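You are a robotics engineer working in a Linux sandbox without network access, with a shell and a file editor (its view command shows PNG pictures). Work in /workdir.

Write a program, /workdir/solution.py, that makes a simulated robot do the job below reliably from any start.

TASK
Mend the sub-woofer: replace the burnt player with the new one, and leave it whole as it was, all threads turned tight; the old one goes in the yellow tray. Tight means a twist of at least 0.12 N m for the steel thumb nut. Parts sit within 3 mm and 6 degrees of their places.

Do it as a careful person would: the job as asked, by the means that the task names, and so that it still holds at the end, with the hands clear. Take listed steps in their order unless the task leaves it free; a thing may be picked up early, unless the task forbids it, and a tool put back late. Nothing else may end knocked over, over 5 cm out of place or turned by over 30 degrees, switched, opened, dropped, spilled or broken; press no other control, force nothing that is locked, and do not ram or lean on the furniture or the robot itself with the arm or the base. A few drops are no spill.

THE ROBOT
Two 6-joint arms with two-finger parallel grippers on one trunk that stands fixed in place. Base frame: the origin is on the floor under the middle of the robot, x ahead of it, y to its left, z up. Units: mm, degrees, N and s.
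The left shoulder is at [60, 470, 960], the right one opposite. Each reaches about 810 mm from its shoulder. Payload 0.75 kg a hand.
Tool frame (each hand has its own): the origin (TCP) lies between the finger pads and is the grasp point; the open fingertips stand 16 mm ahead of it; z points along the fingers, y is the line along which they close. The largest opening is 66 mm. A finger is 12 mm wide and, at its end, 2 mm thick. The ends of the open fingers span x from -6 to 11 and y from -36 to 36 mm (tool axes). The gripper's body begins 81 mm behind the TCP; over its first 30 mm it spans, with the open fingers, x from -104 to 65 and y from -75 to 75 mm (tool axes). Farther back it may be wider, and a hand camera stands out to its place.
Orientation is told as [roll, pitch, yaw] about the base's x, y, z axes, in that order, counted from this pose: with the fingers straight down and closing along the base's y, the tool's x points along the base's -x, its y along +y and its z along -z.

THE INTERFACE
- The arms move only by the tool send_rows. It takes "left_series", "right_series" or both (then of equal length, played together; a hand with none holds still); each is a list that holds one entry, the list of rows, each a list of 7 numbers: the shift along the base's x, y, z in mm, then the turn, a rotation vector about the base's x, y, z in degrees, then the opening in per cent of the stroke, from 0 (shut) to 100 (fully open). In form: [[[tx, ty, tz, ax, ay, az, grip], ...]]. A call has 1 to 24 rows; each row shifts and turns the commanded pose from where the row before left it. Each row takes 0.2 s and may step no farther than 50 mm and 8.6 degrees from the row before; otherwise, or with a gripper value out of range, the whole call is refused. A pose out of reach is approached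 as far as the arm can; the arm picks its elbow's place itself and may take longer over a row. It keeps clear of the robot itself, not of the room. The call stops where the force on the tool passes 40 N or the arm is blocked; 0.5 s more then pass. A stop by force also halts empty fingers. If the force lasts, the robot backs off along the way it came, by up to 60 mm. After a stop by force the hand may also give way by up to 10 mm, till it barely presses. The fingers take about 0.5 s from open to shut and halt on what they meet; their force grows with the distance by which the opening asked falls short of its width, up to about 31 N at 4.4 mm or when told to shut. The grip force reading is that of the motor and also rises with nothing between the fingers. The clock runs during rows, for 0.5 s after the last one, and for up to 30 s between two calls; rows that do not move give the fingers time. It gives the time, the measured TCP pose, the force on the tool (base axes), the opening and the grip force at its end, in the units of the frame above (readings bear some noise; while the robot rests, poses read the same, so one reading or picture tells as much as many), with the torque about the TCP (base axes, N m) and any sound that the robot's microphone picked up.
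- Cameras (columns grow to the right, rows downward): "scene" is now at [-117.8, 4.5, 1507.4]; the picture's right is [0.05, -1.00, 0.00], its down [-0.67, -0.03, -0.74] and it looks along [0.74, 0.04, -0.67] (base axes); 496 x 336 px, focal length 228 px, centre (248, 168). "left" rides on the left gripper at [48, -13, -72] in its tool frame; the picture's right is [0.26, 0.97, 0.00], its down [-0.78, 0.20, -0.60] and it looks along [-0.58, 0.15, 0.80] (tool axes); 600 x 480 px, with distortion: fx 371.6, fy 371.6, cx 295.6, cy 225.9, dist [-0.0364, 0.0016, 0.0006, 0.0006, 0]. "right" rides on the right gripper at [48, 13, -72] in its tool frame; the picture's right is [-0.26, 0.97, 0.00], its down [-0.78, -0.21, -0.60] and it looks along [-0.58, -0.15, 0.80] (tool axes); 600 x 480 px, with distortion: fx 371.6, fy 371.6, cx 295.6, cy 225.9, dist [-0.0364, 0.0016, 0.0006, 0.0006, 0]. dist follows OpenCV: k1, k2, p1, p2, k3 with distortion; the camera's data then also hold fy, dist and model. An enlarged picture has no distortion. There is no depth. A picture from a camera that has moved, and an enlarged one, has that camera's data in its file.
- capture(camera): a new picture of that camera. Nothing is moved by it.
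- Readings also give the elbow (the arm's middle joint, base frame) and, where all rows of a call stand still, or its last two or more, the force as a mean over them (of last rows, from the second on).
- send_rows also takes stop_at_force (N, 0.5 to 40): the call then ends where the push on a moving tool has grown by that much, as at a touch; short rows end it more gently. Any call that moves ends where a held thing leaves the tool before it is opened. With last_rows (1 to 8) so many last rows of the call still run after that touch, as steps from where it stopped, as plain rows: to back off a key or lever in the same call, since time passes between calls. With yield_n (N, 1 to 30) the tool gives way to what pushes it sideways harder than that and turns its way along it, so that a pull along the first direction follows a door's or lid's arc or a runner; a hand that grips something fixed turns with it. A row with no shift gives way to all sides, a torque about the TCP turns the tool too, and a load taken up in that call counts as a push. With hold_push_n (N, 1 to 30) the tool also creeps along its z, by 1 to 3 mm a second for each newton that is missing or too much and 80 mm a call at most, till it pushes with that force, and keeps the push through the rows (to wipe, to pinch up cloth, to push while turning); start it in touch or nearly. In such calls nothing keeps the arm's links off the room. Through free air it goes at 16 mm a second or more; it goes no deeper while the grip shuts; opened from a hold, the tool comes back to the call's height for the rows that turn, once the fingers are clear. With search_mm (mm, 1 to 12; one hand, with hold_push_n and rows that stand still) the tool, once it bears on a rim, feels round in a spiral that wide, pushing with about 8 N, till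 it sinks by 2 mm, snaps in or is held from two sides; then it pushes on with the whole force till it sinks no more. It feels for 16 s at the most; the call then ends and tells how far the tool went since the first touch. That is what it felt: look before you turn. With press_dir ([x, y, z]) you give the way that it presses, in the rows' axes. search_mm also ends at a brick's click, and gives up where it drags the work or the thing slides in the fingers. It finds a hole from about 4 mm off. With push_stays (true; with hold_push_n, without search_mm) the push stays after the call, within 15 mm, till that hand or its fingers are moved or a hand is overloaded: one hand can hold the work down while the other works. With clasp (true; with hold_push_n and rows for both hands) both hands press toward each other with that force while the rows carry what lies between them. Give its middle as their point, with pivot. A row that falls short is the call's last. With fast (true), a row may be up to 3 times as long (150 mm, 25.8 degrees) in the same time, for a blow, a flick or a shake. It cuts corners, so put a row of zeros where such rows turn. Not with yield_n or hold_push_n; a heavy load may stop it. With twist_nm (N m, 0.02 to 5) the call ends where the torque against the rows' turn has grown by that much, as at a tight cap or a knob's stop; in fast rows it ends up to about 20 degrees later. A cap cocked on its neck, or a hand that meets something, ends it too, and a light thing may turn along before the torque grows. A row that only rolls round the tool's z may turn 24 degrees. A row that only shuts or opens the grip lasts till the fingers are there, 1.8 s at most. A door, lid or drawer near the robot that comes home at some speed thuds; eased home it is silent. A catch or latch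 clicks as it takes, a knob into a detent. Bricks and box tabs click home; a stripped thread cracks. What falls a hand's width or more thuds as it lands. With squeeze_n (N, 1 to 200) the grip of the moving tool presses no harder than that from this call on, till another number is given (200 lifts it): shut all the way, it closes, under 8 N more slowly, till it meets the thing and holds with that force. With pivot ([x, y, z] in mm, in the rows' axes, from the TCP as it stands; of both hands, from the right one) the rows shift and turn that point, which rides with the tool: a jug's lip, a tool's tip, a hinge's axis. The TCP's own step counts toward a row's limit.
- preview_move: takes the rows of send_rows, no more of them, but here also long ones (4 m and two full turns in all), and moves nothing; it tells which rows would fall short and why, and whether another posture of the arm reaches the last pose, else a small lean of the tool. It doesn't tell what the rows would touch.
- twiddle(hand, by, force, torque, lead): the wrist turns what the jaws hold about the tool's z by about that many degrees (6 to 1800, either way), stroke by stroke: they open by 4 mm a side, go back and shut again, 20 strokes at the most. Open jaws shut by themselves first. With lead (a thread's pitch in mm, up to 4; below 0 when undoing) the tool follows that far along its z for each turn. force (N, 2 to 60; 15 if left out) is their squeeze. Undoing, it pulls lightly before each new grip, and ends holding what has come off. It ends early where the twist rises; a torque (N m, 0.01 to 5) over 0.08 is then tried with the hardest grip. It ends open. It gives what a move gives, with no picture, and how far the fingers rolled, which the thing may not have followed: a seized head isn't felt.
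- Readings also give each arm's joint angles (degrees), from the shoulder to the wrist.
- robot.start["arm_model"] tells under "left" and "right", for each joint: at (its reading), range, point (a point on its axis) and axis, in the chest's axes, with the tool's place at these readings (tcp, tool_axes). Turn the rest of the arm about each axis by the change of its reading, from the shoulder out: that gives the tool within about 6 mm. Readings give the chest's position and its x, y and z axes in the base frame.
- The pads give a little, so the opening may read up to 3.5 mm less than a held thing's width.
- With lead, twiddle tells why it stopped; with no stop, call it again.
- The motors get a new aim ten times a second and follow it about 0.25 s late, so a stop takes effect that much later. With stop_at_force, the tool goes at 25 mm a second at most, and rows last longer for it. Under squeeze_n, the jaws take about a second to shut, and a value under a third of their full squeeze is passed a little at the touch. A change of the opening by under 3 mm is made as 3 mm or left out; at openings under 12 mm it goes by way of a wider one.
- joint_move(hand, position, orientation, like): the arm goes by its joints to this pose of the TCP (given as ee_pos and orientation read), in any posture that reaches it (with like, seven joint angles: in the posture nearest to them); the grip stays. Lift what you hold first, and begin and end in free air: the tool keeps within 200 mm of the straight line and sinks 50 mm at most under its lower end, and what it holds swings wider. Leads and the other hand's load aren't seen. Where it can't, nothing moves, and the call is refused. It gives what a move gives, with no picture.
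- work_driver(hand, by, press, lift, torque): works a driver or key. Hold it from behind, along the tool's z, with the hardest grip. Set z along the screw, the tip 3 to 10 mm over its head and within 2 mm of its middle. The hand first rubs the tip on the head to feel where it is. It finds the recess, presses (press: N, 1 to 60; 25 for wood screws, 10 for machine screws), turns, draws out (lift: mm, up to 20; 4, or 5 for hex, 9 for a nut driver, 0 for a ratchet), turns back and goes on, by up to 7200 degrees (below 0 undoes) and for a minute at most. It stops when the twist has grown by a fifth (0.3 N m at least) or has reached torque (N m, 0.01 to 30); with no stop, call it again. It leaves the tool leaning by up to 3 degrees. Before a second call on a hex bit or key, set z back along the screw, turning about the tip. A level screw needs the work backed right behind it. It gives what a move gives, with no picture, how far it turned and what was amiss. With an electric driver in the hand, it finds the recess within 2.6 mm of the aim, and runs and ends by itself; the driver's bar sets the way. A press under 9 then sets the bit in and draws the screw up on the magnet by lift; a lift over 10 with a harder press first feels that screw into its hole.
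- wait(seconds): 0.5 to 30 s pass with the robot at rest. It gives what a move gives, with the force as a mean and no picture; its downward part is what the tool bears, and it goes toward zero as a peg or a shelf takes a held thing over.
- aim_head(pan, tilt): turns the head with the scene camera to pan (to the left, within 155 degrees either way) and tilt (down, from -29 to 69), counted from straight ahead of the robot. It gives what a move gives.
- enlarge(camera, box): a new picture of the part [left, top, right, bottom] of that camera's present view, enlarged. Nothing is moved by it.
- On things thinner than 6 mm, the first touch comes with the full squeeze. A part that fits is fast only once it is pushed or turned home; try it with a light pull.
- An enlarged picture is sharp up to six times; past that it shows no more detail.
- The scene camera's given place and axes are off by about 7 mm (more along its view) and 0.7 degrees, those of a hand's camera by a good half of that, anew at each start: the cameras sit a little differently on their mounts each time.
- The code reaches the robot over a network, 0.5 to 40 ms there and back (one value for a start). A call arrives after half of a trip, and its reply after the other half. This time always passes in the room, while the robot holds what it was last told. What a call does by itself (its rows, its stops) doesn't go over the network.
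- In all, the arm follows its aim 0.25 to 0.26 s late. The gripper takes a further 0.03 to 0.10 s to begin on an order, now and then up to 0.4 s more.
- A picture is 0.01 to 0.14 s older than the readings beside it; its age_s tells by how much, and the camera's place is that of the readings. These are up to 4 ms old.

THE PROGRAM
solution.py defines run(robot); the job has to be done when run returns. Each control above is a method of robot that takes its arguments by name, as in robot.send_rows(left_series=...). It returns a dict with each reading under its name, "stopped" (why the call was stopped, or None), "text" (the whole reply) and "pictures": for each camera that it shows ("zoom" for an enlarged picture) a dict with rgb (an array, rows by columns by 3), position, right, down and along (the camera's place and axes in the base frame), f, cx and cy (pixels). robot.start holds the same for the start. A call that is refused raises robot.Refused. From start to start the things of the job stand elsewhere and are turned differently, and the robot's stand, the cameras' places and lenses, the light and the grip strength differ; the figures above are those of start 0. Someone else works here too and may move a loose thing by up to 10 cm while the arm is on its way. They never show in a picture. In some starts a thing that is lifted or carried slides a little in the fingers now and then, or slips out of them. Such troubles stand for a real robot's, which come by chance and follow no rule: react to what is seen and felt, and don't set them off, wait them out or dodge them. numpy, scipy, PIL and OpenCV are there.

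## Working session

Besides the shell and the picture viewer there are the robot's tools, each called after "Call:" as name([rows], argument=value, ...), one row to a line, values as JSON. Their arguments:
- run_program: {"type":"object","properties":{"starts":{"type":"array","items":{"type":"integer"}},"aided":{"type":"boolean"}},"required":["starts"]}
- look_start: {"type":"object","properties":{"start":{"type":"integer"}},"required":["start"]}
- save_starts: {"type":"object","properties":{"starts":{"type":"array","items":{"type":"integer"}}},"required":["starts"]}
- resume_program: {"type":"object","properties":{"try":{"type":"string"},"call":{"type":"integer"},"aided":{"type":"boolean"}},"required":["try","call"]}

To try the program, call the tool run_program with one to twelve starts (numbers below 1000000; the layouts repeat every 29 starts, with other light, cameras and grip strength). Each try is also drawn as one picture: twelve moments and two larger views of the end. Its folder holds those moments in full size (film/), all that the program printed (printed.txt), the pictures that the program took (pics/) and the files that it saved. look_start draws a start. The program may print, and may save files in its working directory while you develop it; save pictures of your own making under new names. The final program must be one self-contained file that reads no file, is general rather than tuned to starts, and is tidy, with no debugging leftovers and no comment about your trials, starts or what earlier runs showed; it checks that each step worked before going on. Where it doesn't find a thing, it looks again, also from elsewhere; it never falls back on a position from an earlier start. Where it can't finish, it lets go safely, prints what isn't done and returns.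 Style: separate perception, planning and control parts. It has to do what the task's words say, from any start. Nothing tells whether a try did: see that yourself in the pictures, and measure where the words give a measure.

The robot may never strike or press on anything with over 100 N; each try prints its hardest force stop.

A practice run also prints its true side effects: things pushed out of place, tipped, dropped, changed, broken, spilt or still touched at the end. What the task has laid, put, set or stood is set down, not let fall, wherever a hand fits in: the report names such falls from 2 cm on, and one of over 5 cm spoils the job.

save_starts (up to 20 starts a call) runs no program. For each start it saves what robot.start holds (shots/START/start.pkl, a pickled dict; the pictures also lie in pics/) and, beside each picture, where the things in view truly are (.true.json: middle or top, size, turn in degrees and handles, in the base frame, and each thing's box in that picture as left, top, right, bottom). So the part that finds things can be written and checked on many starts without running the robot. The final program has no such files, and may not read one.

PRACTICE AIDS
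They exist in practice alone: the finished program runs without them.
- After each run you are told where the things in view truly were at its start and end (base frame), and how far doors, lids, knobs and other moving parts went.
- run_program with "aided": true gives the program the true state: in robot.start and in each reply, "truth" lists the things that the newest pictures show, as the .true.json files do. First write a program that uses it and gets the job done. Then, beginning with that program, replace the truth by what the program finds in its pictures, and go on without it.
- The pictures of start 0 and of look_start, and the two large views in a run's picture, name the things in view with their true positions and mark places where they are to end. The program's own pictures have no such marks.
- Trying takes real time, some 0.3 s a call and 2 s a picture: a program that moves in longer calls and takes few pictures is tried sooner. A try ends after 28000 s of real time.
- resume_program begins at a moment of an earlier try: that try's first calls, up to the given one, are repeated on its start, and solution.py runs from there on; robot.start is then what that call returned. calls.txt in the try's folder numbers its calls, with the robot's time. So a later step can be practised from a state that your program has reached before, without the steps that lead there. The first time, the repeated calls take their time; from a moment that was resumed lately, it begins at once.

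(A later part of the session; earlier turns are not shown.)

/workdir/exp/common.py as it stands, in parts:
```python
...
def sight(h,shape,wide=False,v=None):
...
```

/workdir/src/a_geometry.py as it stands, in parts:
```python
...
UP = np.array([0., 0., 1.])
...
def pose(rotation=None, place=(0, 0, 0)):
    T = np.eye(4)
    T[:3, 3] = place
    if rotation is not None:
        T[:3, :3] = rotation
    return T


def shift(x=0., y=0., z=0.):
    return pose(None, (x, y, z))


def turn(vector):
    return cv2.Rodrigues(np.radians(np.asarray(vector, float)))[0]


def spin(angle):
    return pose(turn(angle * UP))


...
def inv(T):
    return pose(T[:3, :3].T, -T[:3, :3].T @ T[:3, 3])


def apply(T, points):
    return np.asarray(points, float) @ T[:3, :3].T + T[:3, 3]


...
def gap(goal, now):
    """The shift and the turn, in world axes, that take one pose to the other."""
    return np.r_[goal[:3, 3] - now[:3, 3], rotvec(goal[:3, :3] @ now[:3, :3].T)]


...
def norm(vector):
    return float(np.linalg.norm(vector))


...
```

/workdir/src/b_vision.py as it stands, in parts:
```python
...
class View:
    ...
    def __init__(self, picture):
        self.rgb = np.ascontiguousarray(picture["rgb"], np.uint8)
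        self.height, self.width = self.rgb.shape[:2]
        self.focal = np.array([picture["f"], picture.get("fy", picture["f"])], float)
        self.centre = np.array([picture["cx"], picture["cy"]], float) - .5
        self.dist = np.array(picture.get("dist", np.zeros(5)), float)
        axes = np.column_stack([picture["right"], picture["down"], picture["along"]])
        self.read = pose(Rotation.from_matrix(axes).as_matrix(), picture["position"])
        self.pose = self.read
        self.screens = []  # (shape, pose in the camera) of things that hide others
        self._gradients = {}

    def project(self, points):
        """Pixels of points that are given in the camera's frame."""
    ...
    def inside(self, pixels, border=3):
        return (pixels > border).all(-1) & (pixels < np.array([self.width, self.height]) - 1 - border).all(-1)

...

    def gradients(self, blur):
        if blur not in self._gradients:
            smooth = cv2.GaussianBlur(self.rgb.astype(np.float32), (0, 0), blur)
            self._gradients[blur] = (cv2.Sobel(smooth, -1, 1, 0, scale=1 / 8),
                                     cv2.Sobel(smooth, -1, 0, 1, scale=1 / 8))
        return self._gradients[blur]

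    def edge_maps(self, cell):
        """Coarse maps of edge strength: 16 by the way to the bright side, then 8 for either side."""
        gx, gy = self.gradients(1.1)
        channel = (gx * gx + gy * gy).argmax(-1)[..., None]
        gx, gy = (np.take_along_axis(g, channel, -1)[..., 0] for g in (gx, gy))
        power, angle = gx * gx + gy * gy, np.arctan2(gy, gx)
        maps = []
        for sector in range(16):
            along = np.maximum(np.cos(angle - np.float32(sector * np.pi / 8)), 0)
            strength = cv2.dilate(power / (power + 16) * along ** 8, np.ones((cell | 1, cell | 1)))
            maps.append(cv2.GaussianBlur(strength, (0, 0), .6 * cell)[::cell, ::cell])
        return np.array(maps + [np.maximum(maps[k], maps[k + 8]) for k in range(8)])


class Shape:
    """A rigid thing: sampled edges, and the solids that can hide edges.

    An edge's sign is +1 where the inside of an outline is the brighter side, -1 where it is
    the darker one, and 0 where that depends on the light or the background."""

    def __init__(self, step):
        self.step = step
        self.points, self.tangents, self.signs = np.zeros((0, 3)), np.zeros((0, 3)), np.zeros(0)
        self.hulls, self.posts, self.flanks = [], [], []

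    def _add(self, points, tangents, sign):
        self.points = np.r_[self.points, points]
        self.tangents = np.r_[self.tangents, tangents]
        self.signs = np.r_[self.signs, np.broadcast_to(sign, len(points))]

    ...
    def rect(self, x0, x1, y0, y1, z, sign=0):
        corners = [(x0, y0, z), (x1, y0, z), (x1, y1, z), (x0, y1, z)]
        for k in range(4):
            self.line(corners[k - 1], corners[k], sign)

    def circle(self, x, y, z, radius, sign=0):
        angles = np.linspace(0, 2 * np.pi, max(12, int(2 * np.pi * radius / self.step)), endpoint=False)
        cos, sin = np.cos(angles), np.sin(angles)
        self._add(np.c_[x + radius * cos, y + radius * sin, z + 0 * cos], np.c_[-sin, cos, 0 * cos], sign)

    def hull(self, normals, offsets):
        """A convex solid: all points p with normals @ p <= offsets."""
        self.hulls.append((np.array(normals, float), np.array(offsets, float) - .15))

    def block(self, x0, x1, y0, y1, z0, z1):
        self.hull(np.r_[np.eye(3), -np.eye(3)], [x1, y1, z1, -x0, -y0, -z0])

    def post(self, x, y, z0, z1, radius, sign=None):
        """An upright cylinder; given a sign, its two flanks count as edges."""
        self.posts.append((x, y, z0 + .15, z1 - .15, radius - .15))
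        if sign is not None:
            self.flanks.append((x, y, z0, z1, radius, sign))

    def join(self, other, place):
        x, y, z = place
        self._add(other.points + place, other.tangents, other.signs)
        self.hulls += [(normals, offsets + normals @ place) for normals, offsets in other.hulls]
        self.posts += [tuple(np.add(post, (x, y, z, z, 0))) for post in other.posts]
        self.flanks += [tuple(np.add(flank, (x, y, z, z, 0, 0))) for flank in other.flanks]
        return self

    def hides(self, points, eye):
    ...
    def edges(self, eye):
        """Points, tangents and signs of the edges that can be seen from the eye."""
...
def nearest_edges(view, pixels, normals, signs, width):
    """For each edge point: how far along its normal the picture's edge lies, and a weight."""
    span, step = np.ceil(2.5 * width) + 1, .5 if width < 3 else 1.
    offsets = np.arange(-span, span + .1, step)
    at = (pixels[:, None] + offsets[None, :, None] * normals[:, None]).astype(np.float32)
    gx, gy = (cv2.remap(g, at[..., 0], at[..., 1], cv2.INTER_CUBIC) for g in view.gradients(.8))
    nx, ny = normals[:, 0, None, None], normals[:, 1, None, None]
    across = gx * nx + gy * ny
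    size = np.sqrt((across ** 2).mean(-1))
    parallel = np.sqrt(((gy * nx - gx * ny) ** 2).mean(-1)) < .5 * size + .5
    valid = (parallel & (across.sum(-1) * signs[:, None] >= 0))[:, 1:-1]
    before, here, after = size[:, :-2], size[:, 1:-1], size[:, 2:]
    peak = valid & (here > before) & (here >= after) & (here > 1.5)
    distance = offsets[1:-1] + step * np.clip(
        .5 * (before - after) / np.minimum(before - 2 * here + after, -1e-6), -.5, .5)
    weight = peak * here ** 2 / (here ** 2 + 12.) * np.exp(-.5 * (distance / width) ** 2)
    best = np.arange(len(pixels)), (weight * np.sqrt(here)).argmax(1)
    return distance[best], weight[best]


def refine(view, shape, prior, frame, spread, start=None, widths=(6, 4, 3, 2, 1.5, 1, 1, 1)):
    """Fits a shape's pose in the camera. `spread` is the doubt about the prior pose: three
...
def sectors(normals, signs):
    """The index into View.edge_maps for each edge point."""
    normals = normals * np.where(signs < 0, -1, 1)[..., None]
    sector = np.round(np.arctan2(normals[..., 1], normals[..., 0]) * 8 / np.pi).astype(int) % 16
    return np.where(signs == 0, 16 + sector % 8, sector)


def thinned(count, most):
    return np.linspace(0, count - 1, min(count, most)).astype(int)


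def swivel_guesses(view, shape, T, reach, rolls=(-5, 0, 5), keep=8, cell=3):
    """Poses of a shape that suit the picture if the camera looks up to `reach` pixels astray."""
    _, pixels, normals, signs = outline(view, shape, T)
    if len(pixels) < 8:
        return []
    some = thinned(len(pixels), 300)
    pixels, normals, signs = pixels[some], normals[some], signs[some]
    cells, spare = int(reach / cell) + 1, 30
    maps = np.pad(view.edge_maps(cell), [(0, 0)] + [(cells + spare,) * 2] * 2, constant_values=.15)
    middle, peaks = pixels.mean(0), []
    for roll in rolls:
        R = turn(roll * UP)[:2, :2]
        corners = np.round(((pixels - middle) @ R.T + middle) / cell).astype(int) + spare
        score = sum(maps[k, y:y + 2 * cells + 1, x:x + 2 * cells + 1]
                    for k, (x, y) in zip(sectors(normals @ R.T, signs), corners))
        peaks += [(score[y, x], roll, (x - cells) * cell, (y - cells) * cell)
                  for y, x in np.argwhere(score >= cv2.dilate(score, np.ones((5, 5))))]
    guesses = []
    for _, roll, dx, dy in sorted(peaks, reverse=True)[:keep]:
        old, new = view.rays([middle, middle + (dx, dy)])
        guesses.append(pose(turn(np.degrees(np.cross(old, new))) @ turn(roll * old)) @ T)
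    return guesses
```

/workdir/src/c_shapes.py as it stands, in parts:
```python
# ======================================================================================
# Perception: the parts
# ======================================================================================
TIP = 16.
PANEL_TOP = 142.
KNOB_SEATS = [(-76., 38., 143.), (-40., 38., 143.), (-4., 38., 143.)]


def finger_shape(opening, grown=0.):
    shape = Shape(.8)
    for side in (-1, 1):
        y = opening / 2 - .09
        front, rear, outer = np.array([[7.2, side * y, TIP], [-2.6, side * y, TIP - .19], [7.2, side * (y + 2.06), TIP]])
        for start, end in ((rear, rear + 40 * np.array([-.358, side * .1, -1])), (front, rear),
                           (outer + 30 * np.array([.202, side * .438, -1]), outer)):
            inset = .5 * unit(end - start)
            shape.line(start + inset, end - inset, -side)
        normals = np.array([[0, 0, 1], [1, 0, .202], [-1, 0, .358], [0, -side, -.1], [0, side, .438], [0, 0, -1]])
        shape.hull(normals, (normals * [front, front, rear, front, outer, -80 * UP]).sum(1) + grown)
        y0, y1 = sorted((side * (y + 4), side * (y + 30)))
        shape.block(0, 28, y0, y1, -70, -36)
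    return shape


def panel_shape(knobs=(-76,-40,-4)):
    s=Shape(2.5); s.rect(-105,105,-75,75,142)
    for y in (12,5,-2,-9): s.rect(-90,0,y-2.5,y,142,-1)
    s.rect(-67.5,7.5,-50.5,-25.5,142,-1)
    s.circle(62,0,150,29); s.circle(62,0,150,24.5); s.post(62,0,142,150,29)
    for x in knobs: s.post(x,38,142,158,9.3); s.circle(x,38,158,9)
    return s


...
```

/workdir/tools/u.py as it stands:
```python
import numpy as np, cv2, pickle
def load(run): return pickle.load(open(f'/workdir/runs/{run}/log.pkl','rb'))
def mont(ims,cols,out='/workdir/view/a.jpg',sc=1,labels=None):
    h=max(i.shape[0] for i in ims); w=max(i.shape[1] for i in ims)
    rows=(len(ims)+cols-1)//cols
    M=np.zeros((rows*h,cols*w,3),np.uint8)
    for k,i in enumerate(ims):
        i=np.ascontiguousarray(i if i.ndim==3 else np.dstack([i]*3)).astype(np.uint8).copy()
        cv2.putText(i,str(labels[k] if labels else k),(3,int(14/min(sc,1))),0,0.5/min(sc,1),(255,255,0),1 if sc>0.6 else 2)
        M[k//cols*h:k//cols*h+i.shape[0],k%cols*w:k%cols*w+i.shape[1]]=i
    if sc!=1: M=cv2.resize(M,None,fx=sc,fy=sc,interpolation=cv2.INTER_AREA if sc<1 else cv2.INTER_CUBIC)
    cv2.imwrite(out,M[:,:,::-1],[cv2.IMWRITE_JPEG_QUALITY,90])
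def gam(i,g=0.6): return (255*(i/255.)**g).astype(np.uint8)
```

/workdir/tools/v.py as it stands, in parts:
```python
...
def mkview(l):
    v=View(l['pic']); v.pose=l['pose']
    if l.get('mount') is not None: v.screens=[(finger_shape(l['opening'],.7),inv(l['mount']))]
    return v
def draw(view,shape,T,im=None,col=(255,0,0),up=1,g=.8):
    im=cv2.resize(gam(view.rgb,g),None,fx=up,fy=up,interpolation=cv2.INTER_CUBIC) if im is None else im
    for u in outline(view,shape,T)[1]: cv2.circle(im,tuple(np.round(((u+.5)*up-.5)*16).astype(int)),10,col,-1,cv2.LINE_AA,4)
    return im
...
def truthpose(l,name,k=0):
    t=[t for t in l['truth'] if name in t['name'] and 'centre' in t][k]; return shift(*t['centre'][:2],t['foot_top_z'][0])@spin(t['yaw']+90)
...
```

Call:
run_program(starts=[0,1,7,10,11,13,14,22], aided=true)

```text
start 0: the program ran to its end; ended at 24 s after 16 calls; force stops 0; side effects: none; picture: runs/018_start0/film.png
truly, at the start (base frame, mm): new player middle [597.0, -63.0, 756.0], turned 128.0 degrees; sub-woofer face panel middle [495.0, 100.0, 870.0], turned -90.0 degrees; black control knob middle [419.0, 138.0, 890.0], turned -90.0 degrees; black control knob middle [455.0, 138.0, 890.0], turned -90.0 degrees; black control knob middle [491.0, 138.0, 890.0], turned -90.0 degrees; burnt player middle [465.0, 62.0, 866.0], turned -90.0 degrees; yellow tray top [383.0, -103.0, 744.0], turned 105.0 degrees; small sub-woofer middle [495.0, 100.0, 817.0], turned -90.0 degrees; yellow tray middle [383.0, -103.0, 751.0], turned 105.0 degrees
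truly, at the end (base frame, mm): new player middle [597.0, -63.0, 756.0], turned 128.0 degrees; clamp frame middle [465.0, 62.0, 861.0], turned -90.0 degrees; sub-woofer face panel middle [495.0, 100.0, 870.0], turned -90.0 degrees; black control knob middle [419.0, 138.0, 890.0], turned -90.0 degrees; black control knob middle [455.0, 138.0, 890.0], turned -90.0 degrees; black control knob middle [491.0, 138.0, 890.0], turned -90.0 degrees; burnt player middle [465.0, 62.0, 866.0], turned -90.0 degrees; yellow tray top [383.0, -103.0, 744.0], turned 105.0 degrees
left [[0.0, 0.65, 0.4, 0.2, -0.05, 0.05], [0.1, 0.65, 0.3, 0.1, 0.05, 0.1], [0.25, 0.75, 0.25, 0.05, 0.25, 0.2]]
right [[0.15, 0.7, 0.2, 0.15, 0.1, 0.15], [0.1, 0.9, 0.05, 0.3, 0.3, 0.2], [0.15, 0.85, 0.2, 0.25, 0.25, 0.15]]
(336, 496, 3) 736.5

start 1: the program crashed; ended at 23 s after 14 calls; force stops 0; side effects: none; picture: runs/018_start1/film.png
truly, at the start (base frame, mm): new player middle [567.0, -189.0, 756.0], turned 73.0 degrees; clamp frame middle [415.0, -88.0, 861.0], turned -90.0 degrees; sub-woofer face panel middle [445.0, -50.0, 870.0], turned -90.0 degrees; black control knob middle [369.0, -12.0, 890.0], turned -90.0 degrees; black control knob middle [405.0, -12.0, 890.0], turned -90.0 degrees; burnt player middle [415.0, -88.0, 866.0], turned -90.0 degrees; yellow tray top [404.0, -205.0, 744.0], turned 178.0 degrees; small sub-woofer middle [445.0, -50.0, 817.0], turned -90.0 degrees; yellow tray middle [404.0, -205.0, 751.0], turned 178.0 degrees; rear right speaker middle [525.0, 325.0, 792.0], turned -90.0 degrees; sub-woofer leaflet middle [716.0, 114.0, 873.0], turned -101.0 degrees; front right speaker middle [525.0, 420.0, 792.0], turned -90.0 degrees
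truly, at the end (base frame, mm): new player middle [567.0, -189.0, 756.0], turned 73.0 degrees; sub-woofer face panel middle [445.0, -50.0, 870.0], turned -90.0 degrees; black control knob middle [369.0, -12.0, 890.0], turned -90.0 degrees; black control knob middle [405.0, -12.0, 890.0], turned -90.0 degrees; burnt player middle [415.0, -88.0, 866.0], turned -90.0 degrees; yellow tray top [404.0, -205.0, 744.0], turned 178.0 degrees; yellow audio lead middle [333.0, 502.0, 742.0]; red audio lead middle [405.0, 515.0, 743.0]; front right speaker middle [525.0, 420.0, 792.0], turned -90.0 degrees; rear right speaker middle [525.0, 325.0, 792.0], turned -90.0 degrees; yellow tray middle [404.0, -205.0, 751.0], turned 178.0 degrees
left [[0.1, 0.8, 0.4, 0.15, 0.15, 0.05], [0.05, 0.85, 0.2, 0.1, 0.4, 0.05], [0.05, 0.95, -0.05, 0.1, 0.55, 0.1]]
right [[0.15, 0.85, 0.2, 0.1, 0.35, -0.1], [0.2, 0.75, 0.2, 0.1, 0.3, -0.05], [0.2, 0.6, 0.35, -0.05, 0.1, 0.0]]
Traceback (most recent call last):
  File "solution.py", line 672, in run
    r=robot.enlarge(camera='scene',box=[int(a) for a in np.r_[uv.min(0),uv.max(0)]]); p=r['pictures']['zoom']; LOG.append(dict(tag='zoom',pic=p,truth=r.get('truth'),pose=View(p).pose))
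Refused: -40 is not a number from 0 to 496

start 7: the program ran to its end; ended at 24 s after 16 calls; force stops 0; side effects: none; picture: runs/018_start7/film.png
truly, at the start (base frame, mm): new player middle [362.0, -96.0, 756.0], turned -117.0 degrees; clamp frame middle [365.0, 112.0, 861.0], turned -90.0 degrees; sub-woofer face panel middle [395.0, 150.0, 870.0], turned -90.0 degrees; black control knob middle [319.0, 188.0, 890.0], turned -90.0 degrees; black control knob middle [355.0, 188.0, 890.0], turned -90.0 degrees; black control knob middle [391.0, 188.0, 890.0], turned -90.0 degrees; burnt player middle [365.0, 112.0, 866.0], turned -90.0 degrees; yellow tray top [332.0, 7.0, 744.0], turned -9.0 degrees; yellow tray middle [332.0, 7.0, 751.0], turned -9.0 degrees; small sub-woofer middle [395.0, 150.0, 817.0], turned -90.0 degrees; rear right speaker middle [475.0, 525.0, 792.0], turned -90.0 degrees
truly, at the end (base frame, mm): new player middle [362.0, -96.0, 756.0], turned -117.0 degrees; clamp frame middle [365.0, 112.0, 861.0], turned -90.0 degrees; sub-woofer face panel middle [395.0, 150.0, 870.0], turned -90.0 degrees; black control knob middle [319.0, 188.0, 890.0], turned -90.0 degrees; black control knob middle [355.0, 188.0, 890.0], turned -90.0 degrees; black control knob middle [391.0, 188.0, 890.0], turned -90.0 degrees; burnt player middle [365.0, 112.0, 866.0], turned -90.0 degrees; yellow tray top [332.0, 7.0, 744.0], turned -9.0 degrees; rear right speaker middle [475.0, 525.0, 792.0], turned -90.0 degrees; small sub-woofer middle [395.0, 150.0, 817.0], turned -90.0 degrees; front right speaker middle [475.0, 620.0, 792.0], turned -90.0 degrees
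left [[0.15, 0.7, 0.45, 0.15, 0.05, 0.2], [0.25, 0.6, 0.6, 0.05, -0.2, 0.3], [0.1, 0.65, 0.5, 0.1, -0.05, 0.1]]
right [[0.15, 0.85, 0.35, 0.15, 0.1, 0.05], [0.15, 0.8, 0.1, 0.2, 0.4, 0.15], [0.15, 0.85, 0.1, 0.25, 0.5, 0.1]]
(336, 496, 3) 676.3

start 10: the program crashed; ended at 24 s after 14 calls; force stops 0; side effects: none; picture: runs/018_start10/film.png
truly, at the start (base frame, mm): new player middle [605.0, -58.0, 756.0], turned -8.0 degrees; sub-woofer face panel middle [445.0, 50.0, 870.0], turned -90.0 degrees; black control knob middle [369.0, 88.0, 890.0], turned -90.0 degrees; black control knob middle [405.0, 88.0, 890.0], turned -90.0 degrees; black control knob middle [441.0, 88.0, 890.0], turned -90.0 degrees; burnt player middle [415.0, 12.0, 866.0], turned -90.0 degrees; yellow tray top [382.0, -148.0, 744.0], turned 13.0 degrees; small sub-woofer middle [445.0, 50.0, 817.0], turned -90.0 degrees; yellow tray middle [382.0, -148.0, 751.0], turned 13.0 degrees; rear right speaker middle [525.0, 425.0, 792.0], turned -90.0 degrees
truly, at the end (base frame, mm): new player middle [605.0, -58.0, 756.0], turned -8.0 degrees; sub-woofer face panel middle [445.0, 50.0, 870.0], turned -90.0 degrees; black control knob middle [369.0, 88.0, 890.0], turned -90.0 degrees; black control knob middle [405.0, 88.0, 890.0], turned -90.0 degrees; black control knob middle [441.0, 88.0, 890.0], turned -90.0 degrees; burnt player middle [415.0, 12.0, 866.0], turned -90.0 degrees; yellow tray top [382.0, -148.0, 744.0], turned 13.0 degrees; yellow audio lead middle [333.0, 602.0, 742.0]; rear right speaker middle [525.0, 425.0, 792.0], turned -90.0 degrees; front right speaker middle [525.0, 520.0, 792.0], turned -90.0 degrees; red audio lead middle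 [405.0, 615.0, 743.0]
left [[0.0, 0.95, 0.2, 0.35, 0.3, -0.05], [0.1, 0.9, 0.15, 0.2, 0.35, 0.05], [0.1, 0.8, 0.2, 0.15, 0.25, 0.1]]
right [[0.2, 0.8, 0.15, 0.05, 0.15, 0.15], [0.25, 0.75, 0.25, 0.0, 0.25, 0.2], [0.25, 0.75, 0.35, 0.05, 0.2, 0.15]]
Traceback (most recent call last):
  File "solution.py", line 672, in run
    r=robot.enlarge(camera='scene',box=[int(a) for a in np.r_[uv.min(0),uv.max(0)]]); p=r['pictures']['zoom']; LOG.append(dict(tag='zoom',pic=p,truth=r.get('truth'),pose=View(p).pose))
Refused: -20 is not a number from 0 to 496

start 11: the program ran to its end; ended at 24 s after 16 calls; force stops 0; side effects: none; picture: runs/018_start11/film.png
truly, at the start (base frame, mm): new player middle [390.0, 305.0, 756.0], turned 7.0 degrees; sub-woofer face panel middle [495.0, 150.0, 870.0], turned -90.0 degrees; black control knob middle [419.0, 188.0, 890.0], turned -90.0 degrees; black control knob middle [455.0, 188.0, 890.0], turned -90.0 degrees; black control knob middle [491.0, 188.0, 890.0], turned -90.0 degrees; burnt player middle [465.0, 112.0, 866.0], turned -90.0 degrees; yellow tray top [397.0, -15.0, 744.0], turned -111.0 degrees; yellow tray middle [397.0, -15.0, 751.0], turned -111.0 degrees; small sub-woofer middle [495.0, 150.0, 817.0], turned -90.0 degrees
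truly, at the end (base frame, mm): new player middle [390.0, 305.0, 756.0], turned 7.0 degrees; clamp frame middle [465.0, 112.0, 861.0], turned -90.0 degrees; sub-woofer face panel middle [495.0, 150.0, 870.0], turned -90.0 degrees; black control knob middle [419.0, 188.0, 890.0], turned -90.0 degrees; black control knob middle [455.0, 188.0, 890.0], turned -90.0 degrees; black control knob middle [491.0, 188.0, 890.0], turned -90.0 degrees; burnt player middle [465.0, 112.0, 866.0], turned -90.0 degrees; yellow tray top [397.0, -15.0, 744.0], turned -111.0 degrees
left [[0.15, 0.7, 0.5, 0.1, 0.15, 0.1], [0.2, 0.8, 0.25, 0.2, 0.25, 0.2], [0.15, 0.7, 0.25, 0.3, 0.2, 0.15]]
right [[0.0, 0.8, 0.25, 0.05, 0.2, 0.0], [0.0, 0.95, 0.05, 0.15, 0.3, 0.0], [0.1, 1.1, -0.15, 0.15, 0.5, 0.1]]
(336, 496, 3) 698.3

start 13: the program ran to its end; ended at 25 s after 16 calls; force stops 0; side effects: none; picture: runs/018_start13/film.png
truly, at the start (base frame, mm): new player middle [313.0, 151.0, 756.0], turned 76.0 degrees; clamp frame middle [415.0, -38.0, 861.0], turned -90.0 degrees; sub-woofer face panel middle [445.0, 0.0, 870.0], turned -90.0 degrees; black control knob middle [369.0, 38.0, 890.0], turned -90.0 degrees; black control knob middle [405.0, 38.0, 890.0], turned -90.0 degrees; black control knob middle [441.0, 38.0, 890.0], turned -90.0 degrees; burnt player middle [415.0, -38.0, 866.0], turned -90.0 degrees; yellow tray top [355.0, -202.0, 744.0], turned 134.0 degrees; small sub-woofer middle [445.0, 0.0, 817.0], turned -90.0 degrees; yellow tray middle [355.0, -202.0, 751.0], turned 134.0 degrees
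truly, at the end (base frame, mm): new player middle [313.0, 151.0, 756.0], turned 76.0 degrees; clamp frame middle [415.0, -38.0, 861.0], turned -90.0 degrees; sub-woofer face panel middle [445.0, 0.0, 870.0], turned -90.0 degrees; black control knob middle [369.0, 38.0, 890.0], turned -90.0 degrees; black control knob middle [405.0, 38.0, 890.0], turned -90.0 degrees; black control knob middle [441.0, 38.0, 890.0], turned -90.0 degrees; burnt player middle [415.0, -38.0, 866.0], turned -90.0 degrees; yellow tray top [355.0, -202.0, 744.0], turned 134.0 degrees; yellow audio lead middle [332.0, 553.0, 742.0]; yellow tray middle [355.0, -202.0, 751.0], turned 134.0 degrees; red audio lead middle [405.0, 565.0, 743.0]; rear right speaker middle [525.0, 375.0, 792.0], turned -90.0 degrees; front right speaker middle [525.0, 470.0, 792.0], turned -90.0 degrees; purple jack plug middle [280.0, 664.0, 746.0], turned -180.0 degrees; yellow jack plug middle [314.0, 664.0, 746.0], turned -178.0 degrees; yellow jack plug middle [350.0, 664.0, 746.0], turned -1.0 degrees
left [[0.1, 0.95, -0.05, 0.3, 0.35, 0.05], [0.1, 0.9, 0.15, 0.35, 0.25, 0.0], [0.05, 0.9, 0.15, 0.3, 0.35, -0.05]]
right [[0.1, 0.6, 0.45, 0.1, 0.2, 0.05], [0.05, 0.7, 0.5, 0.2, 0.2, 0.05], [0.05, 0.95, 0.2, 0.2, 0.25, 0.05]]
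(336, 496, 3) 527.3

start 14: the program ran to its end; ended at 24 s after 16 calls; force stops 0; side effects: none; picture: runs/018_start14/film.png
truly, at the start (base frame, mm): new player middle [524.0, -43.0, 756.0], turned -144.0 degrees; sub-woofer face panel middle [545.0, 150.0, 870.0], turned -90.0 degrees; black control knob middle [469.0, 188.0, 890.0], turned -90.0 degrees; black control knob middle [505.0, 188.0, 890.0], turned -90.0 degrees; black control knob middle [541.0, 188.0, 890.0], turned -90.0 degrees; burnt player middle [515.0, 112.0, 866.0], turned -90.0 degrees; yellow tray top [382.0, -22.0, 744.0], turned 85.0 degrees; yellow tray middle [382.0, -22.0, 751.0], turned 85.0 degrees; small sub-woofer middle [545.0, 150.0, 817.0], turned -90.0 degrees
truly, at the end (base frame, mm): new player middle [524.0, -43.0, 756.0], turned -144.0 degrees; clamp frame middle [515.0, 112.0, 861.0], turned -90.0 degrees; sub-woofer face panel middle [545.0, 150.0, 870.0], turned -90.0 degrees; black control knob middle [469.0, 188.0, 890.0], turned -90.0 degrees; black control knob middle [505.0, 188.0, 890.0], turned -90.0 degrees; black control knob middle [541.0, 188.0, 890.0], turned -90.0 degrees; burnt player middle [515.0, 112.0, 866.0], turned -90.0 degrees; yellow tray top [382.0, -22.0, 744.0], turned 85.0 degrees
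left [[0.0, 0.8, 0.4, 0.2, 0.3, 0.05], [0.2, 0.85, 0.4, 0.2, 0.2, 0.25], [0.25, 0.85, 0.35, 0.15, 0.2, 0.25]]
right [[0.05, 0.8, 0.4, 0.25, 0.3, 0.05], [0.2, 0.75, 0.2, 0.15, 0.3, 0.15], [0.15, 0.85, 0.15, 0.2, 0.2, 0.05]]
(336, 496, 3) 647.1

start 22: the program crashed; ended at 24 s after 14 calls; force stops 0; side effects: none; picture: runs/018_start22/film.png
truly, at the start (base frame, mm): new player middle [500.0, -146.0, 756.0], turned 23.0 degrees; sub-woofer face panel middle [445.0, 0.0, 870.0], turned -90.0 degrees; black control knob middle [369.0, 38.0, 890.0], turned -90.0 degrees; black control knob middle [405.0, 38.0, 890.0], turned -90.0 degrees; black control knob middle [441.0, 38.0, 890.0], turned -90.0 degrees; burnt player middle [415.0, -38.0, 866.0], turned -90.0 degrees; yellow tray top [330.0, -199.0, 744.0], turned -79.0 degrees; small sub-woofer middle [445.0, 0.0, 817.0], turned -90.0 degrees; yellow tray middle [330.0, -199.0, 751.0], turned -79.0 degrees; rear right speaker middle [525.0, 375.0, 792.0], turned -90.0 degrees; sub-woofer leaflet middle [719.0, 78.0, 873.0], turned -90.0 degrees
truly, at the end (base frame, mm): new player middle [500.0, -146.0, 756.0], turned 23.0 degrees; sub-woofer face panel middle [445.0, 0.0, 870.0], turned -90.0 degrees; black control knob middle [369.0, 38.0, 890.0], turned -90.0 degrees; black control knob middle [405.0, 38.0, 890.0], turned -90.0 degrees; black control knob middle [441.0, 38.0, 890.0], turned -90.0 degrees; burnt player middle [415.0, -38.0, 866.0], turned -90.0 degrees; yellow tray top [330.0, -199.0, 744.0], turned -79.0 degrees; yellow audio lead middle [333.0, 552.0, 742.0]; yellow tray middle [330.0, -199.0, 751.0], turned -79.0 degrees; rear right speaker middle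 [525.0, 375.0, 792.0], turned -90.0 degrees; red audio lead middle [405.0, 565.0, 743.0]; front right speaker middle [525.0, 470.0, 792.0], turned -90.0 degrees
left [[0.15, 0.75, 0.3, 0.05, 0.25, 0.15], [0.15, 0.65, 0.4, 0.15, 0.2, 0.1], [0.15, 0.7, 0.2, 0.2, 0.3, 0.05]]
right [[0.2, 0.7, 0.35, 0.15, 0.2, 0.0], [0.15, 0.8, 0.2, 0.2, 0.35, 0.1], [0.15, 0.7, 0.45, 0.2, 0.15, 0.05]]
Traceback (most recent call last):
  File "solution.py", line 672, in run
    r=robot.enlarge(camera='scene',box=[int(a) for a in np.r_[uv.min(0),uv.max(0)]]); p=r['pictures']['zoom']; LOG.append(dict(tag='zoom',pic=p,truth=r.get('truth'),pose=View(p).pose))
Refused: -55 is not a number from 0 to 496
```

```bash
cd /workdir
python3 - <<'E'
s=open('src/b_vision.py').read()
a=s.index("    def edge_maps(self, cell):"); b=s.index("class Shape:")
s=s[:a]+'''    def overhead(self, xs, ys, level):
        """A level plane as seen from above (rows by ys, columns by xs), and where it is in sight."""
        x, y = np.meshgrid(xs, ys)
        points = apply(inv(self.pose), np.dstack([x, y, np.full(x.shape, level)]))
        pixels = self.project(points).astype(np.float32)
        crowding = (xs[1] - xs[0]) * self.focal[0] / max(np.median(points[..., 2]), 50)
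        source = cv2.GaussianBlur(self.rgb, (0, 0), max(.4 * crowding, .3))
        sparse = points[::3, ::3]
        screened = self.screened(sparse.reshape(-1, 3)).reshape(sparse.shape[:2]).astype(np.uint8)
        screened = cv2.resize(cv2.dilate(screened, np.ones((3, 3))), x.shape[::-1]) > 0
        return (cv2.remap(source, pixels, None, cv2.INTER_LINEAR, borderMode=cv2.BORDER_REPLICATE),
                self.inside(pixels) & (points[..., 2] > 15) & ~screened)


DARK, LIGHT, GREY, YELLOW, GREEN = range(5)


def colours(rgb, white):
    """How much, from 0 to 1, pixels are of each of the colours above."""
    red, green, blue = np.moveaxis(np.asarray(rgb, np.float32) + 1, -1, 0)
    most, least = np.maximum(np.maximum(red, green), blue), np.minimum(np.minimum(red, green), blue)
    light = (most / white - .45) / .2
    return np.clip([1 - light, light, np.minimum(light, (least / most - .78) / .08),
                    ((np.minimum(red, green) - blue) / most - .3) / .12,
                    (1 - np.maximum(red, blue) / green - .05) / .1], 0, 1)


def gradients(rgb, blur):
    smooth = cv2.GaussianBlur(rgb.astype(np.float32), (0, 0), blur)
    return cv2.Sobel(smooth, -1, 1, 0, scale=1 / 8), cv2.Sobel(smooth, -1, 0, 1, scale=1 / 8)


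def edge_maps(rgb, cell):
    """Coarse maps of edge strength: 16 by the way to the bright side, then 8 for either side."""
    gx, gy = gradients(rgb, 1.1)
    channel = (gx * gx + gy * gy).argmax(-1)[..., None]
    gx, gy = (np.take_along_axis(g, channel, -1)[..., 0] for g in (gx, gy))
    power, angle = gx * gx + gy * gy, np.arctan2(gy, gx)
    maps = []
    for sector in range(16):
        along = np.maximum(np.cos(angle - np.float32(sector * np.pi / 8)), 0)
        strength = cv2.dilate(power / (power + 16) * along ** 8, np.ones((cell | 1, cell | 1)))
        maps.append(cv2.GaussianBlur(strength, (0, 0), .6 * cell)[::cell, ::cell])
    return np.array(maps + [np.maximum(maps[k], maps[k + 8]) for k in range(8)])


'''+s[b:]
a=s.index("    def gradients(self, blur):"); b=s.index("    def overhead")
s=s[:a]+s[b:]
s=s.replace("        self._gradients = {}\n","        self.gradients = gradients(self.rgb, .8)\n        self.white = float(np.percentile(self.rgb[::4, ::4].max(-1), 85))\n")
s=s.replace("view.gradients(.8)","view.gradients").replace("view.edge_maps(cell)","edge_maps(view.rgb, cell)")
s=s.replace('''    """A rigid thing: sampled edges, and the solids that can hide edges.
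''','''    """A rigid thing: sampled edges, spots of known colour, and the solids that can hide them.
''')
s=s.replace("        self.hulls, self.posts, self.flanks = [], [], []\n","        self.spots, self.tints = np.zeros((0, 3)), np.zeros(0, int)\n        self.hulls, self.posts, self.flanks, self.corners = [], [], [], []\n")
s=s.replace('''    def hull(self, normals''','''    def paint(self, tint, places, z):
        self.spots = np.r_[self.spots, np.c_[places, np.full(len(places), z)]]
        self.tints = np.r_[self.tints, [tint] * len(places)]

    def hull(self, normals''')
s=s.replace('''        angles = np.linspace(0, 2 * np.pi, max(12, int(2 * np.pi * radius / self.step)), endpoint=False)
        cos, sin = np.cos(angles), np.sin(angles)
''','''        cos, sin = ring(1, max(12, int(2 * np.pi * radius / self.step))).T
''')
s=s.replace('''[x1, y1, z1, -x0, -y0, -z0])
''','''[x1, y1, z1, -x0, -y0, -z0])
        self.corners.append(grid((x0, x1), (y0, y1), (z0, z1)))
''')
s=s.replace('''radius - .15))
        if sign''','''radius - .15))
        self.corners.append(np.array([(x + dx, y + dy, z) for dx, dy in ring(radius, 12) for z in (z0, z1)]))
        if sign''')
s=s.replace('''        self._add(other.points + place, other.tangents, other.signs)
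''','''        self._add(other.points + place, other.tangents, other.signs)
        self.spots, self.tints = np.r_[self.spots, other.spots + place], np.r_[self.tints, other.tints]
        self.corners += [corners + place for corners in other.corners]
''')
s=s.rstrip()+'''


def colour_match(view, shape, T):
    """How well the picture bears out the colours of a shape at T: the worst of them counts."""
    points = apply(T, shape.spots)
    pixels = view.project(points)
    seen = view.inside(pixels) & ~view.screened(points) & ~shape.hides(shape.spots, inv(T)[:3, 3])
    if not seen.any():
        return 1.
    found = colours([cv2.getRectSubPix(view.rgb, (3, 3), tuple(map(float, pixel))).mean((0, 1))
                     for pixel in pixels[seen]], view.white)
    tints = shape.tints[seen]
    return min(1., min(float(found[tint, tints == tint].mean()) for tint in set(tints)) / .7)


def overhead_guesses(view, shape, rest, centre, radius, headings, keep=10, cell=3):
    """Likely poses of a shape that lies as in `rest` on a level surface near the centre."""
    points, spots = apply(rest, shape.points), apply(rest, shape.spots)
    face = max(points[:, 2], key=lambda z: np.sum(np.abs(points[:, 2] - z) < 1))
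    some = np.flatnonzero(np.abs(points[:, 2] - face) < 5)
    some = some[thinned(len(some), 140)]
    normals = np.cross(shape.tangents[some] @ rest[:3, :3].T, -UP)
    painted = np.abs(spots[:, 2] - face) < 20
    marks = np.r_[points[some], spots[painted]]
    weights = np.r_[np.full(len(some), 1 / len(some)), np.full(painted.sum(), .6 / max(painted.sum(), 1))]

    extent = np.linalg.norm(marks[:, :2], axis=1).max()
    size = max(extent / 24, 1.2)  # of a cell, in mm
    cells, spare = int(radius / size) + 1, int(extent / size) + 2
    steps = np.arange(-(cells + spare) * cell, (cells + spare) * cell + 1) * size / cell
    rgb, seen = view.overhead(centre[0] + steps, centre[1] + steps, centre[2] + face)
    maps = np.r_[edge_maps(rgb, cell), colours(cv2.blur(rgb, (cell, cell))[::cell, ::cell], view.white)]
    maps[:, ~seen[::cell, ::cell]] = .15

    best, turned = np.zeros((2, 2 * cells + 1, 2 * cells + 1), np.float32)
    for angle in headings:
        R = turn(angle * UP)
        corners = np.round(marks @ R[:2].T / size).astype(int) + spare
        layers = np.r_[sectors(normals @ R[:2].T, shape.signs[some]), 24 + shape.tints[painted]]
        score = np.zeros_like(best)
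        for layer, (x, y), weight in zip(layers, corners, weights):
            score += np.float32(weight) * maps[layer, y:y + 2 * cells + 1, x:x + 2 * cells + 1]
        turned[score > best] = angle
        best = np.maximum(best, score)
    peaks = sorted(np.argwhere(best >= cv2.dilate(best, np.ones((7, 7)))), key=lambda at: -best[tuple(at)])
    return [shift(*centre) @ shift((x - cells) * size, (y - cells) * size) @ spin(turned[y, x]) @ rest
            for y, x in peaks[:keep]]


def best_standing(view, shape, guesses, rise=2., lean=.7):
    """Refines guesses of where a shape stands; gives the best one's score, from 0 to 1, and pose."""
    best, back = (0., None), inv(view.pose)
    for guess in guesses:
        fit = refine(view, shape, back @ guess, back @ shift(*guess[:3, 3]), (10, 10, rise, lean, lean, 10),
                     widths=(4, 3, 2, 1.5, 1, 1))
        score = fit.support / (fit.support / max(fit.share, 1e-6) + .15 * len(shape.points) + 1e-6)
        score *= colour_match(view, shape, fit.T)
        if score > best[0]:
            best = score, view.pose @ fit.T
    return best


'''
open('src/b_vision.py','w').write(s)
g=open('src/a_geometry.py').read()
g=g.rstrip()+'''


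def grid(*axes):
    return np.stack(np.meshgrid(*axes, indexing="ij"), -1).reshape(-1, len(axes)).astype(float)


def ring(radius, count):
    angles = np.linspace(0, 2 * np.pi, count, endpoint=False)
    return radius * np.c_[np.cos(angles), np.sin(angles)]


'''
open('src/a_geometry.py','w').write(g)
c=open('src/c_shapes.py').read()
f=c[c.index('def finger_shape'):c.index('def panel_shape')]
open('src/c_shapes.py','w').write('''# ======================================================================================
# Perception: what the things look like. Each has its origin in the middle of its underside
# and its x along its length; in the sub-woofer, x points to the bass port.
# ======================================================================================

TIP = 16.  # from the TCP to the fingertips
DECK = 110.  # the board under the face panel
SHAFTS = [(-76., 38.), (-40., 38.), (-4., 38.)]
STUDS = [(-83., -38.), (23., -38.)]
CRADLE = (-30., -38.)
PORT = (62., 0.)


'''+f+'''def cabinet_shape():
    shape = Shape(2.)
    shape.rect(-104.6, 104.6, -74.6, 74.6, DECK)
    shape.block(-104.5, 104.5, -74.5, 74.5, 0, DECK)
    shape.rect(-90.1, 13.4, 15.6, 61.8, 111.3, -1)
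    shape.circle(*PORT, 116.5, 20.4, -1)
    shape.post(*PORT, DECK, 116.5, 24)
    for x, y in SHAFTS:
        shape.circle(x, y, 125.8, 8, 1)
        shape.post(x, y, DECK, 125.8, 8)
        shape.post(x, y, 135, 153, 3, -1)
    for x, y in STUDS:
        shape.post(x, y, 112, 133, 2.4, 0)
    for x, y in grid((-97, 97), (-67, 67)):
        shape.block(x - 4.5, x + 4.5, y - 4.5, y + 4.5, DECK, 117.5)
    ribs = Shape(2.)
    for x, y, dx, dy in ((0, 17.1, 42, 1.5), (0, -17.1, 42, 1.5), (44.15, 0, 1.5, 15), (-44.15, 0, 1.5, 15)):
        ribs.rect(x - dx, x + dx, y - dy, y + dy, 0, -1)
        ribs.block(x - dx, x + dx, y - dy, y + dy, 0, 4)
    return shape.join(ribs, (*CRADLE, DECK))


def panel_shape():
    shape = Shape(2.5)
    shape.rect(-105, 105, -75, 75, 32)
    shape.block(-105, 105, -75, 75, -1, 32)
    for y in (12, 5, -2, -9):
        shape.rect(-90, 0, y - 2.5, y, 32, -1)
    shape.rect(-67.5, 7.5, -50.5, -25.5, 32, -1)
    for x, y in SHAFTS:
        shape.circle(x, y, 32, 5, -1)
    shape.circle(*PORT, 40, 29)
    shape.circle(*PORT, 40, 24.5)
    shape.post(*PORT, 32, 40, 29)
    shape.paint(GREY, grid((-97, 20, 97), (-65, 20, 65)), 32)
    return shape


def knob_shape():
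    shape = Shape(1.5)
    shape.circle(0, 0, 15, 8.7)
    shape.circle(0, 0, 0, 8.9, -1)
    shape.post(0, 0, 0, 15, 8.9, -1)
    shape.paint(DARK, ring(5.5, 8), 15)
    return shape


def nut_shape():
    shape = Shape(1.)
    shape.circle(0, 0, 12, 10.4)
    shape.circle(0, 0, 12, 2.8)
    shape.post(0, 0, 0, 12, 10.4)
    shape.paint(GREY, ring(6.5, 8), 12)
    return shape


def frame_shape():
    shape = Shape(2.)
    shape.rect(-63, 63, -19, 19, 4.5)
    shape.rect(-37.5, 37.5, -12.3, 12.3, 4.5)
    for side in (-1, 1):
        shape.circle(53 * side, 0, 4.5, 3.6)
        shape.block(-63, 63, *sorted((12.3 * side, 19 * side)), 0, 4.5)
        shape.block(*sorted((37.5 * side, 63 * side)), -19, 19, 0, 4.5)
    return shape


def player_shape(new):
    shape = Shape(1.5)
    shape.rect(-34.9, 34.9, -10.6, 10.6, 33)
    shape.block(-34.9, 34.9, -10.6, 10.6, 9, 33)
    shape.rect(-42, 42, -15, 15, 9)
    shape.block(-42, 42, -15, 15, 0, 9)
    shape.paint(GREEN, np.r_[grid((-30, -10, 10, 30), (-13, 13)), grid((-39, 39), (-8, 8))], 9)
    for x in (-27.4, -19.5, -11.6, -3.7) if new else (-27.4,):
        shape.rect(x - 3.1, x + 3.1, -8.3, -3.7, 33, 1)
    if new:
        shape.rect(5.8, 21.2, 1.3, 7.5, 33, 1)
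        shape.rect(7.2, 19.8, 2.7, 6.1, 33, -1)
        shape.paint(DARK, [(-32, 4), (-14, -2), (2, 6), (2, 0), (2, -6), (25, 3), (31, 3), (28, 7)], 33)
    else:
        shape.circle(-7.3, .6, 33, 9.5, 1)
        shape.rect(17.7, 35.5, -6, 6, 33, 1)
        shape.paint(YELLOW, grid((21, 26, 31), (-4.2, 4.2)), 33)
    return shape


def tray_shape():
    shape = Shape(3.)
    shape.rect(-60, 60, -42.5, 42.5, 21.5)
    shape.block(-60, 60, -42.5, 42.5, 0, 4)
    for side in (-1, 1):
        shape.block(-60, 60, *sorted((39.5 * side, 42.5 * side)), 0, 21.5)
        shape.block(*sorted((57 * side, 60 * side)), -42.5, 42.5, 0, 21.5)
    shape.paint(YELLOW, grid((-45, -15, 15, 45), (-30, 30)), 14)
    return shape


''')
E
cat > /tmp/a.py <<'E'
exec(open('/workdir/tools/v.py').read())
import time
box=cabinet_shape().join(panel_shape(),(0,0,110))
for x,y in SHAFTS: box.join(knob_shape(),(x,y,143))
box.join(player_shape(False),(*CRADLE,110))
SH={'small sub':(box,360,4),'new player':(player_shape(True),360,6),'yellow tray':(tray_shape(),180,6)}
ims=[]
for s in (0,7,11,13,14):
    L=load(f'018_start{s}')
    for l in L[1:3]:
        v=mkview(l); im=gam(v.rgb,.8).copy(); o=[]
        for n,(sh,per,st) in SH.items():
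            t=time.time(); G=overhead_guesses(v,sh,np.eye(4),(450,50,740),330,range(0,per,st)); sc,T=best_standing(v,sh,G,8)
            try: e=gap(T,truthpose(L[0],n)@spin(-90 if 'tray' in n else 0))[[0,1,2,5]].round()
            except Exception as ex: e=None
            o.append('%.2f %s %.1fs'%(sc,e,time.time()-t))
            if T is not None: draw(v,sh,inv(v.pose)@T,im)
        print(s,o); ims.append(im)
mont(ims[:6],3)
E
python3 /tmp/a.py
```

```text
0 ['0.41 None 1.0s', '0.49 [ -1. -10.   3.  -1.] 1.6s', '0.73 None 0.4s']
0 ['0.63 None 0.9s', '0.59 [ 2. -9.  0. -1.] 1.6s', '0.74 None 0.4s']
7 ['0.61 [-12.   4.   6.   1.] 0.9s', '0.56 [-10.   3.   6.   1.] 1.6s', '0.68 None 0.4s']
7 ['0.64 [-11.   3.   6.   1.] 0.9s', '0.62 [-10.   3.   7.   0.] 1.6s', '0.72 None 0.4s']
11 ['0.43 None 0.9s', '0.50 [ -6. -16.  -0.  -0.] 1.6s', '0.71 None 0.4s']
11 ['0.65 None 0.9s', '0.00 None 1.7s', '0.73 None 0.4s']
13 ['0.53 None 1.0s', '0.54 [-8.  7. 17.  2.] 1.6s', '0.72 [ 11.   8. -14.   0.] 0.4s']
13 ['0.66 None 0.9s', '0.53 [-7.  7. 15.  1.] 1.6s', '0.74 [ 13.   7. -17.   0.] 0.4s']
14 ['0.09 None 1.0s', '0.56 [-6. -3.  5.  2.] 1.6s', '0.76 None 0.4s']
14 ['0.08 None 1.0s', '0.56 [-4. -4.  3.  1.] 1.6s', '0.75 None 0.4s']
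```

View /workdir/view/a.jpg

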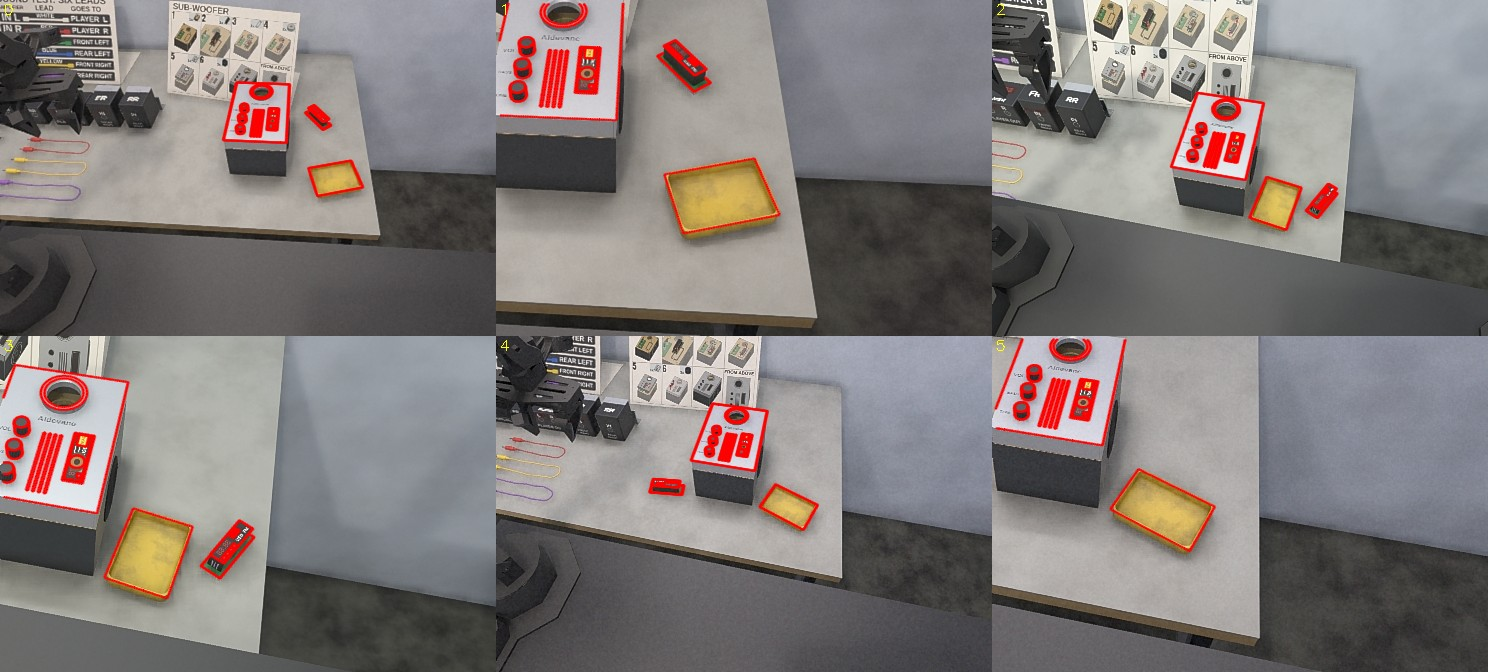

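```bash
cd /workdir && cat > /tmp/a.py <<'E'
exec(open('/workdir/tools/v.py').read())
import time
l=load('018_start14')[2]; v=mkview(l); ims=[v.rgb]; u=v.pixels([(560,170,882),(450,85,882),(330,100,740)]).astype(int); print(v.white,[v.rgb[y,x] for x,y in u])
L0=load('010_start3'); L1=load('011_start3'); L6=load('016_start3'); L7=load('017_start3')
T=lambda L,t:[l for l in L if l['tag']==t]
for l,sh,c,r,hs in ((T(L0,'laid')[2],knob_shape(),(350,340,740),25,[0]),(T(L1,'deck')[1],knob_shape(),(350,340,740),130,[0]),(T(L6,'laid')[0],nut_shape(),(315,155,850),60,[0]),(T(L6,'laid')[2],frame_shape(),(420,340,772),60,range(0,180,4)),
   (T(L1,'laid')[0],panel_shape(),(468,340,740),60,range(0,360,4)),(T(L7,'tray')[2],player_shape(False),(330,-16,744),60,range(0,360,6)),(T(L7,'tray')[2],player_shape(True),(330,-16,744),60,range(0,360,6)),(T(L7,'tray')[0],tray_shape(),(330,-16,740),60,range(0,180,6)),(T(L7,'new')[1],player_shape(True),(500,0,740),130,range(0,360,6)),
   (T(L7,'new')[1],knob_shape(),(500,0,740),130,[0]),(T(L7,'new')[1],nut_shape(),(500,0,740),130,[0]),(T(L1,'deck')[1],frame_shape(),(400,300,740),130,range(0,180,4)),(T(L1,'deck')[1],nut_shape(),(400,300,740),130,[0])):
    v=mkview(l); t=time.time(); G=overhead_guesses(v,sh,np.eye(4),c,r,hs); S=[best_standing(v,sh,[g]) for g in G]; sc,P=max(S,key=lambda a:a[0]); print(np.round([a[0] for a in S],2),None if P is None else P[:3,3].round(1),round(time.time()-t,1))
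    if len(ims)<9: ims.append(draw(v,sh,inv(v.pose)@P)[:336] if P is not None else v.rgb[:336])
mont(ims,3,sc=.85)
E
python3 /tmp/a.py
```

```text
219.0 [array([104, 103, 111], dtype=uint8), array([255, 255, 255], dtype=uint8), array([224, 226, 229], dtype=uint8)]
[0.62 0.12 0.   0.   0.   0.   0.   0.   0.   0.  ] [341.5 345.8 741.6] 0.0
[0.75 0.59 0.76 0.05 0.19 0.   0.59 0.2  0.09 0.21] [301.8 343.3 738.4] 0.3
[0.84 0.3  0.26 0.19 0.19 0.19 0.21 0.14 0.06 0.13] [301.3 155.1 852.7] 0.1
[0.71 0.49 0.57 0.15 0.1  0.12 0.2  0.09 0.28 0.19] [412.8 341.3 771.6] 0.2
[0.07 0.13 0.06 0.23 0.04 0.02 0.02 0.04 0.04] [488.6 381.4 745. ] 0.2
[0.41 0.04 0.34 0.04 0.22 0.   0.05 0.   0.05 0.  ] [323.3 -12.9 745.8] 0.2
[0.15 0.14 0.08 0.05 0.04 0.07 0.15 0.12 0.   0.06] [323.5   7.2 745. ] 0.2
[0.27 0.21 0.28 0.19 0.18 0.23 0.09 0.04 0.03 0.  ] [324.1  17.2 739.1] 0.1
[0.67 0.09 0.   0.11 0.   0.   0.   0.   0.   0.16] [494.3   4.  743.4] 0.4
[0.   0.3  0.35 0.   0.25 0.25 0.17 0.06 0.21 0.18] [478.4  18.3 740.4] 0.3
[0.18 0.23 0.12 0.1  0.1  0.11 0.1  0.1  0.09 0.11] [528.8  -2.6 736.9] 0.3
[0.24 0.34 0.41 0.4  0.31 0.31 0.25 0.38 0.36 0.17] [421.  354.1 742.6] 0.2
[0.38 0.36 0.31 0.29 0.26 0.26 0.24 0.26 0.27 0.27] [402.9 221.8 742.6] 0.3
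```

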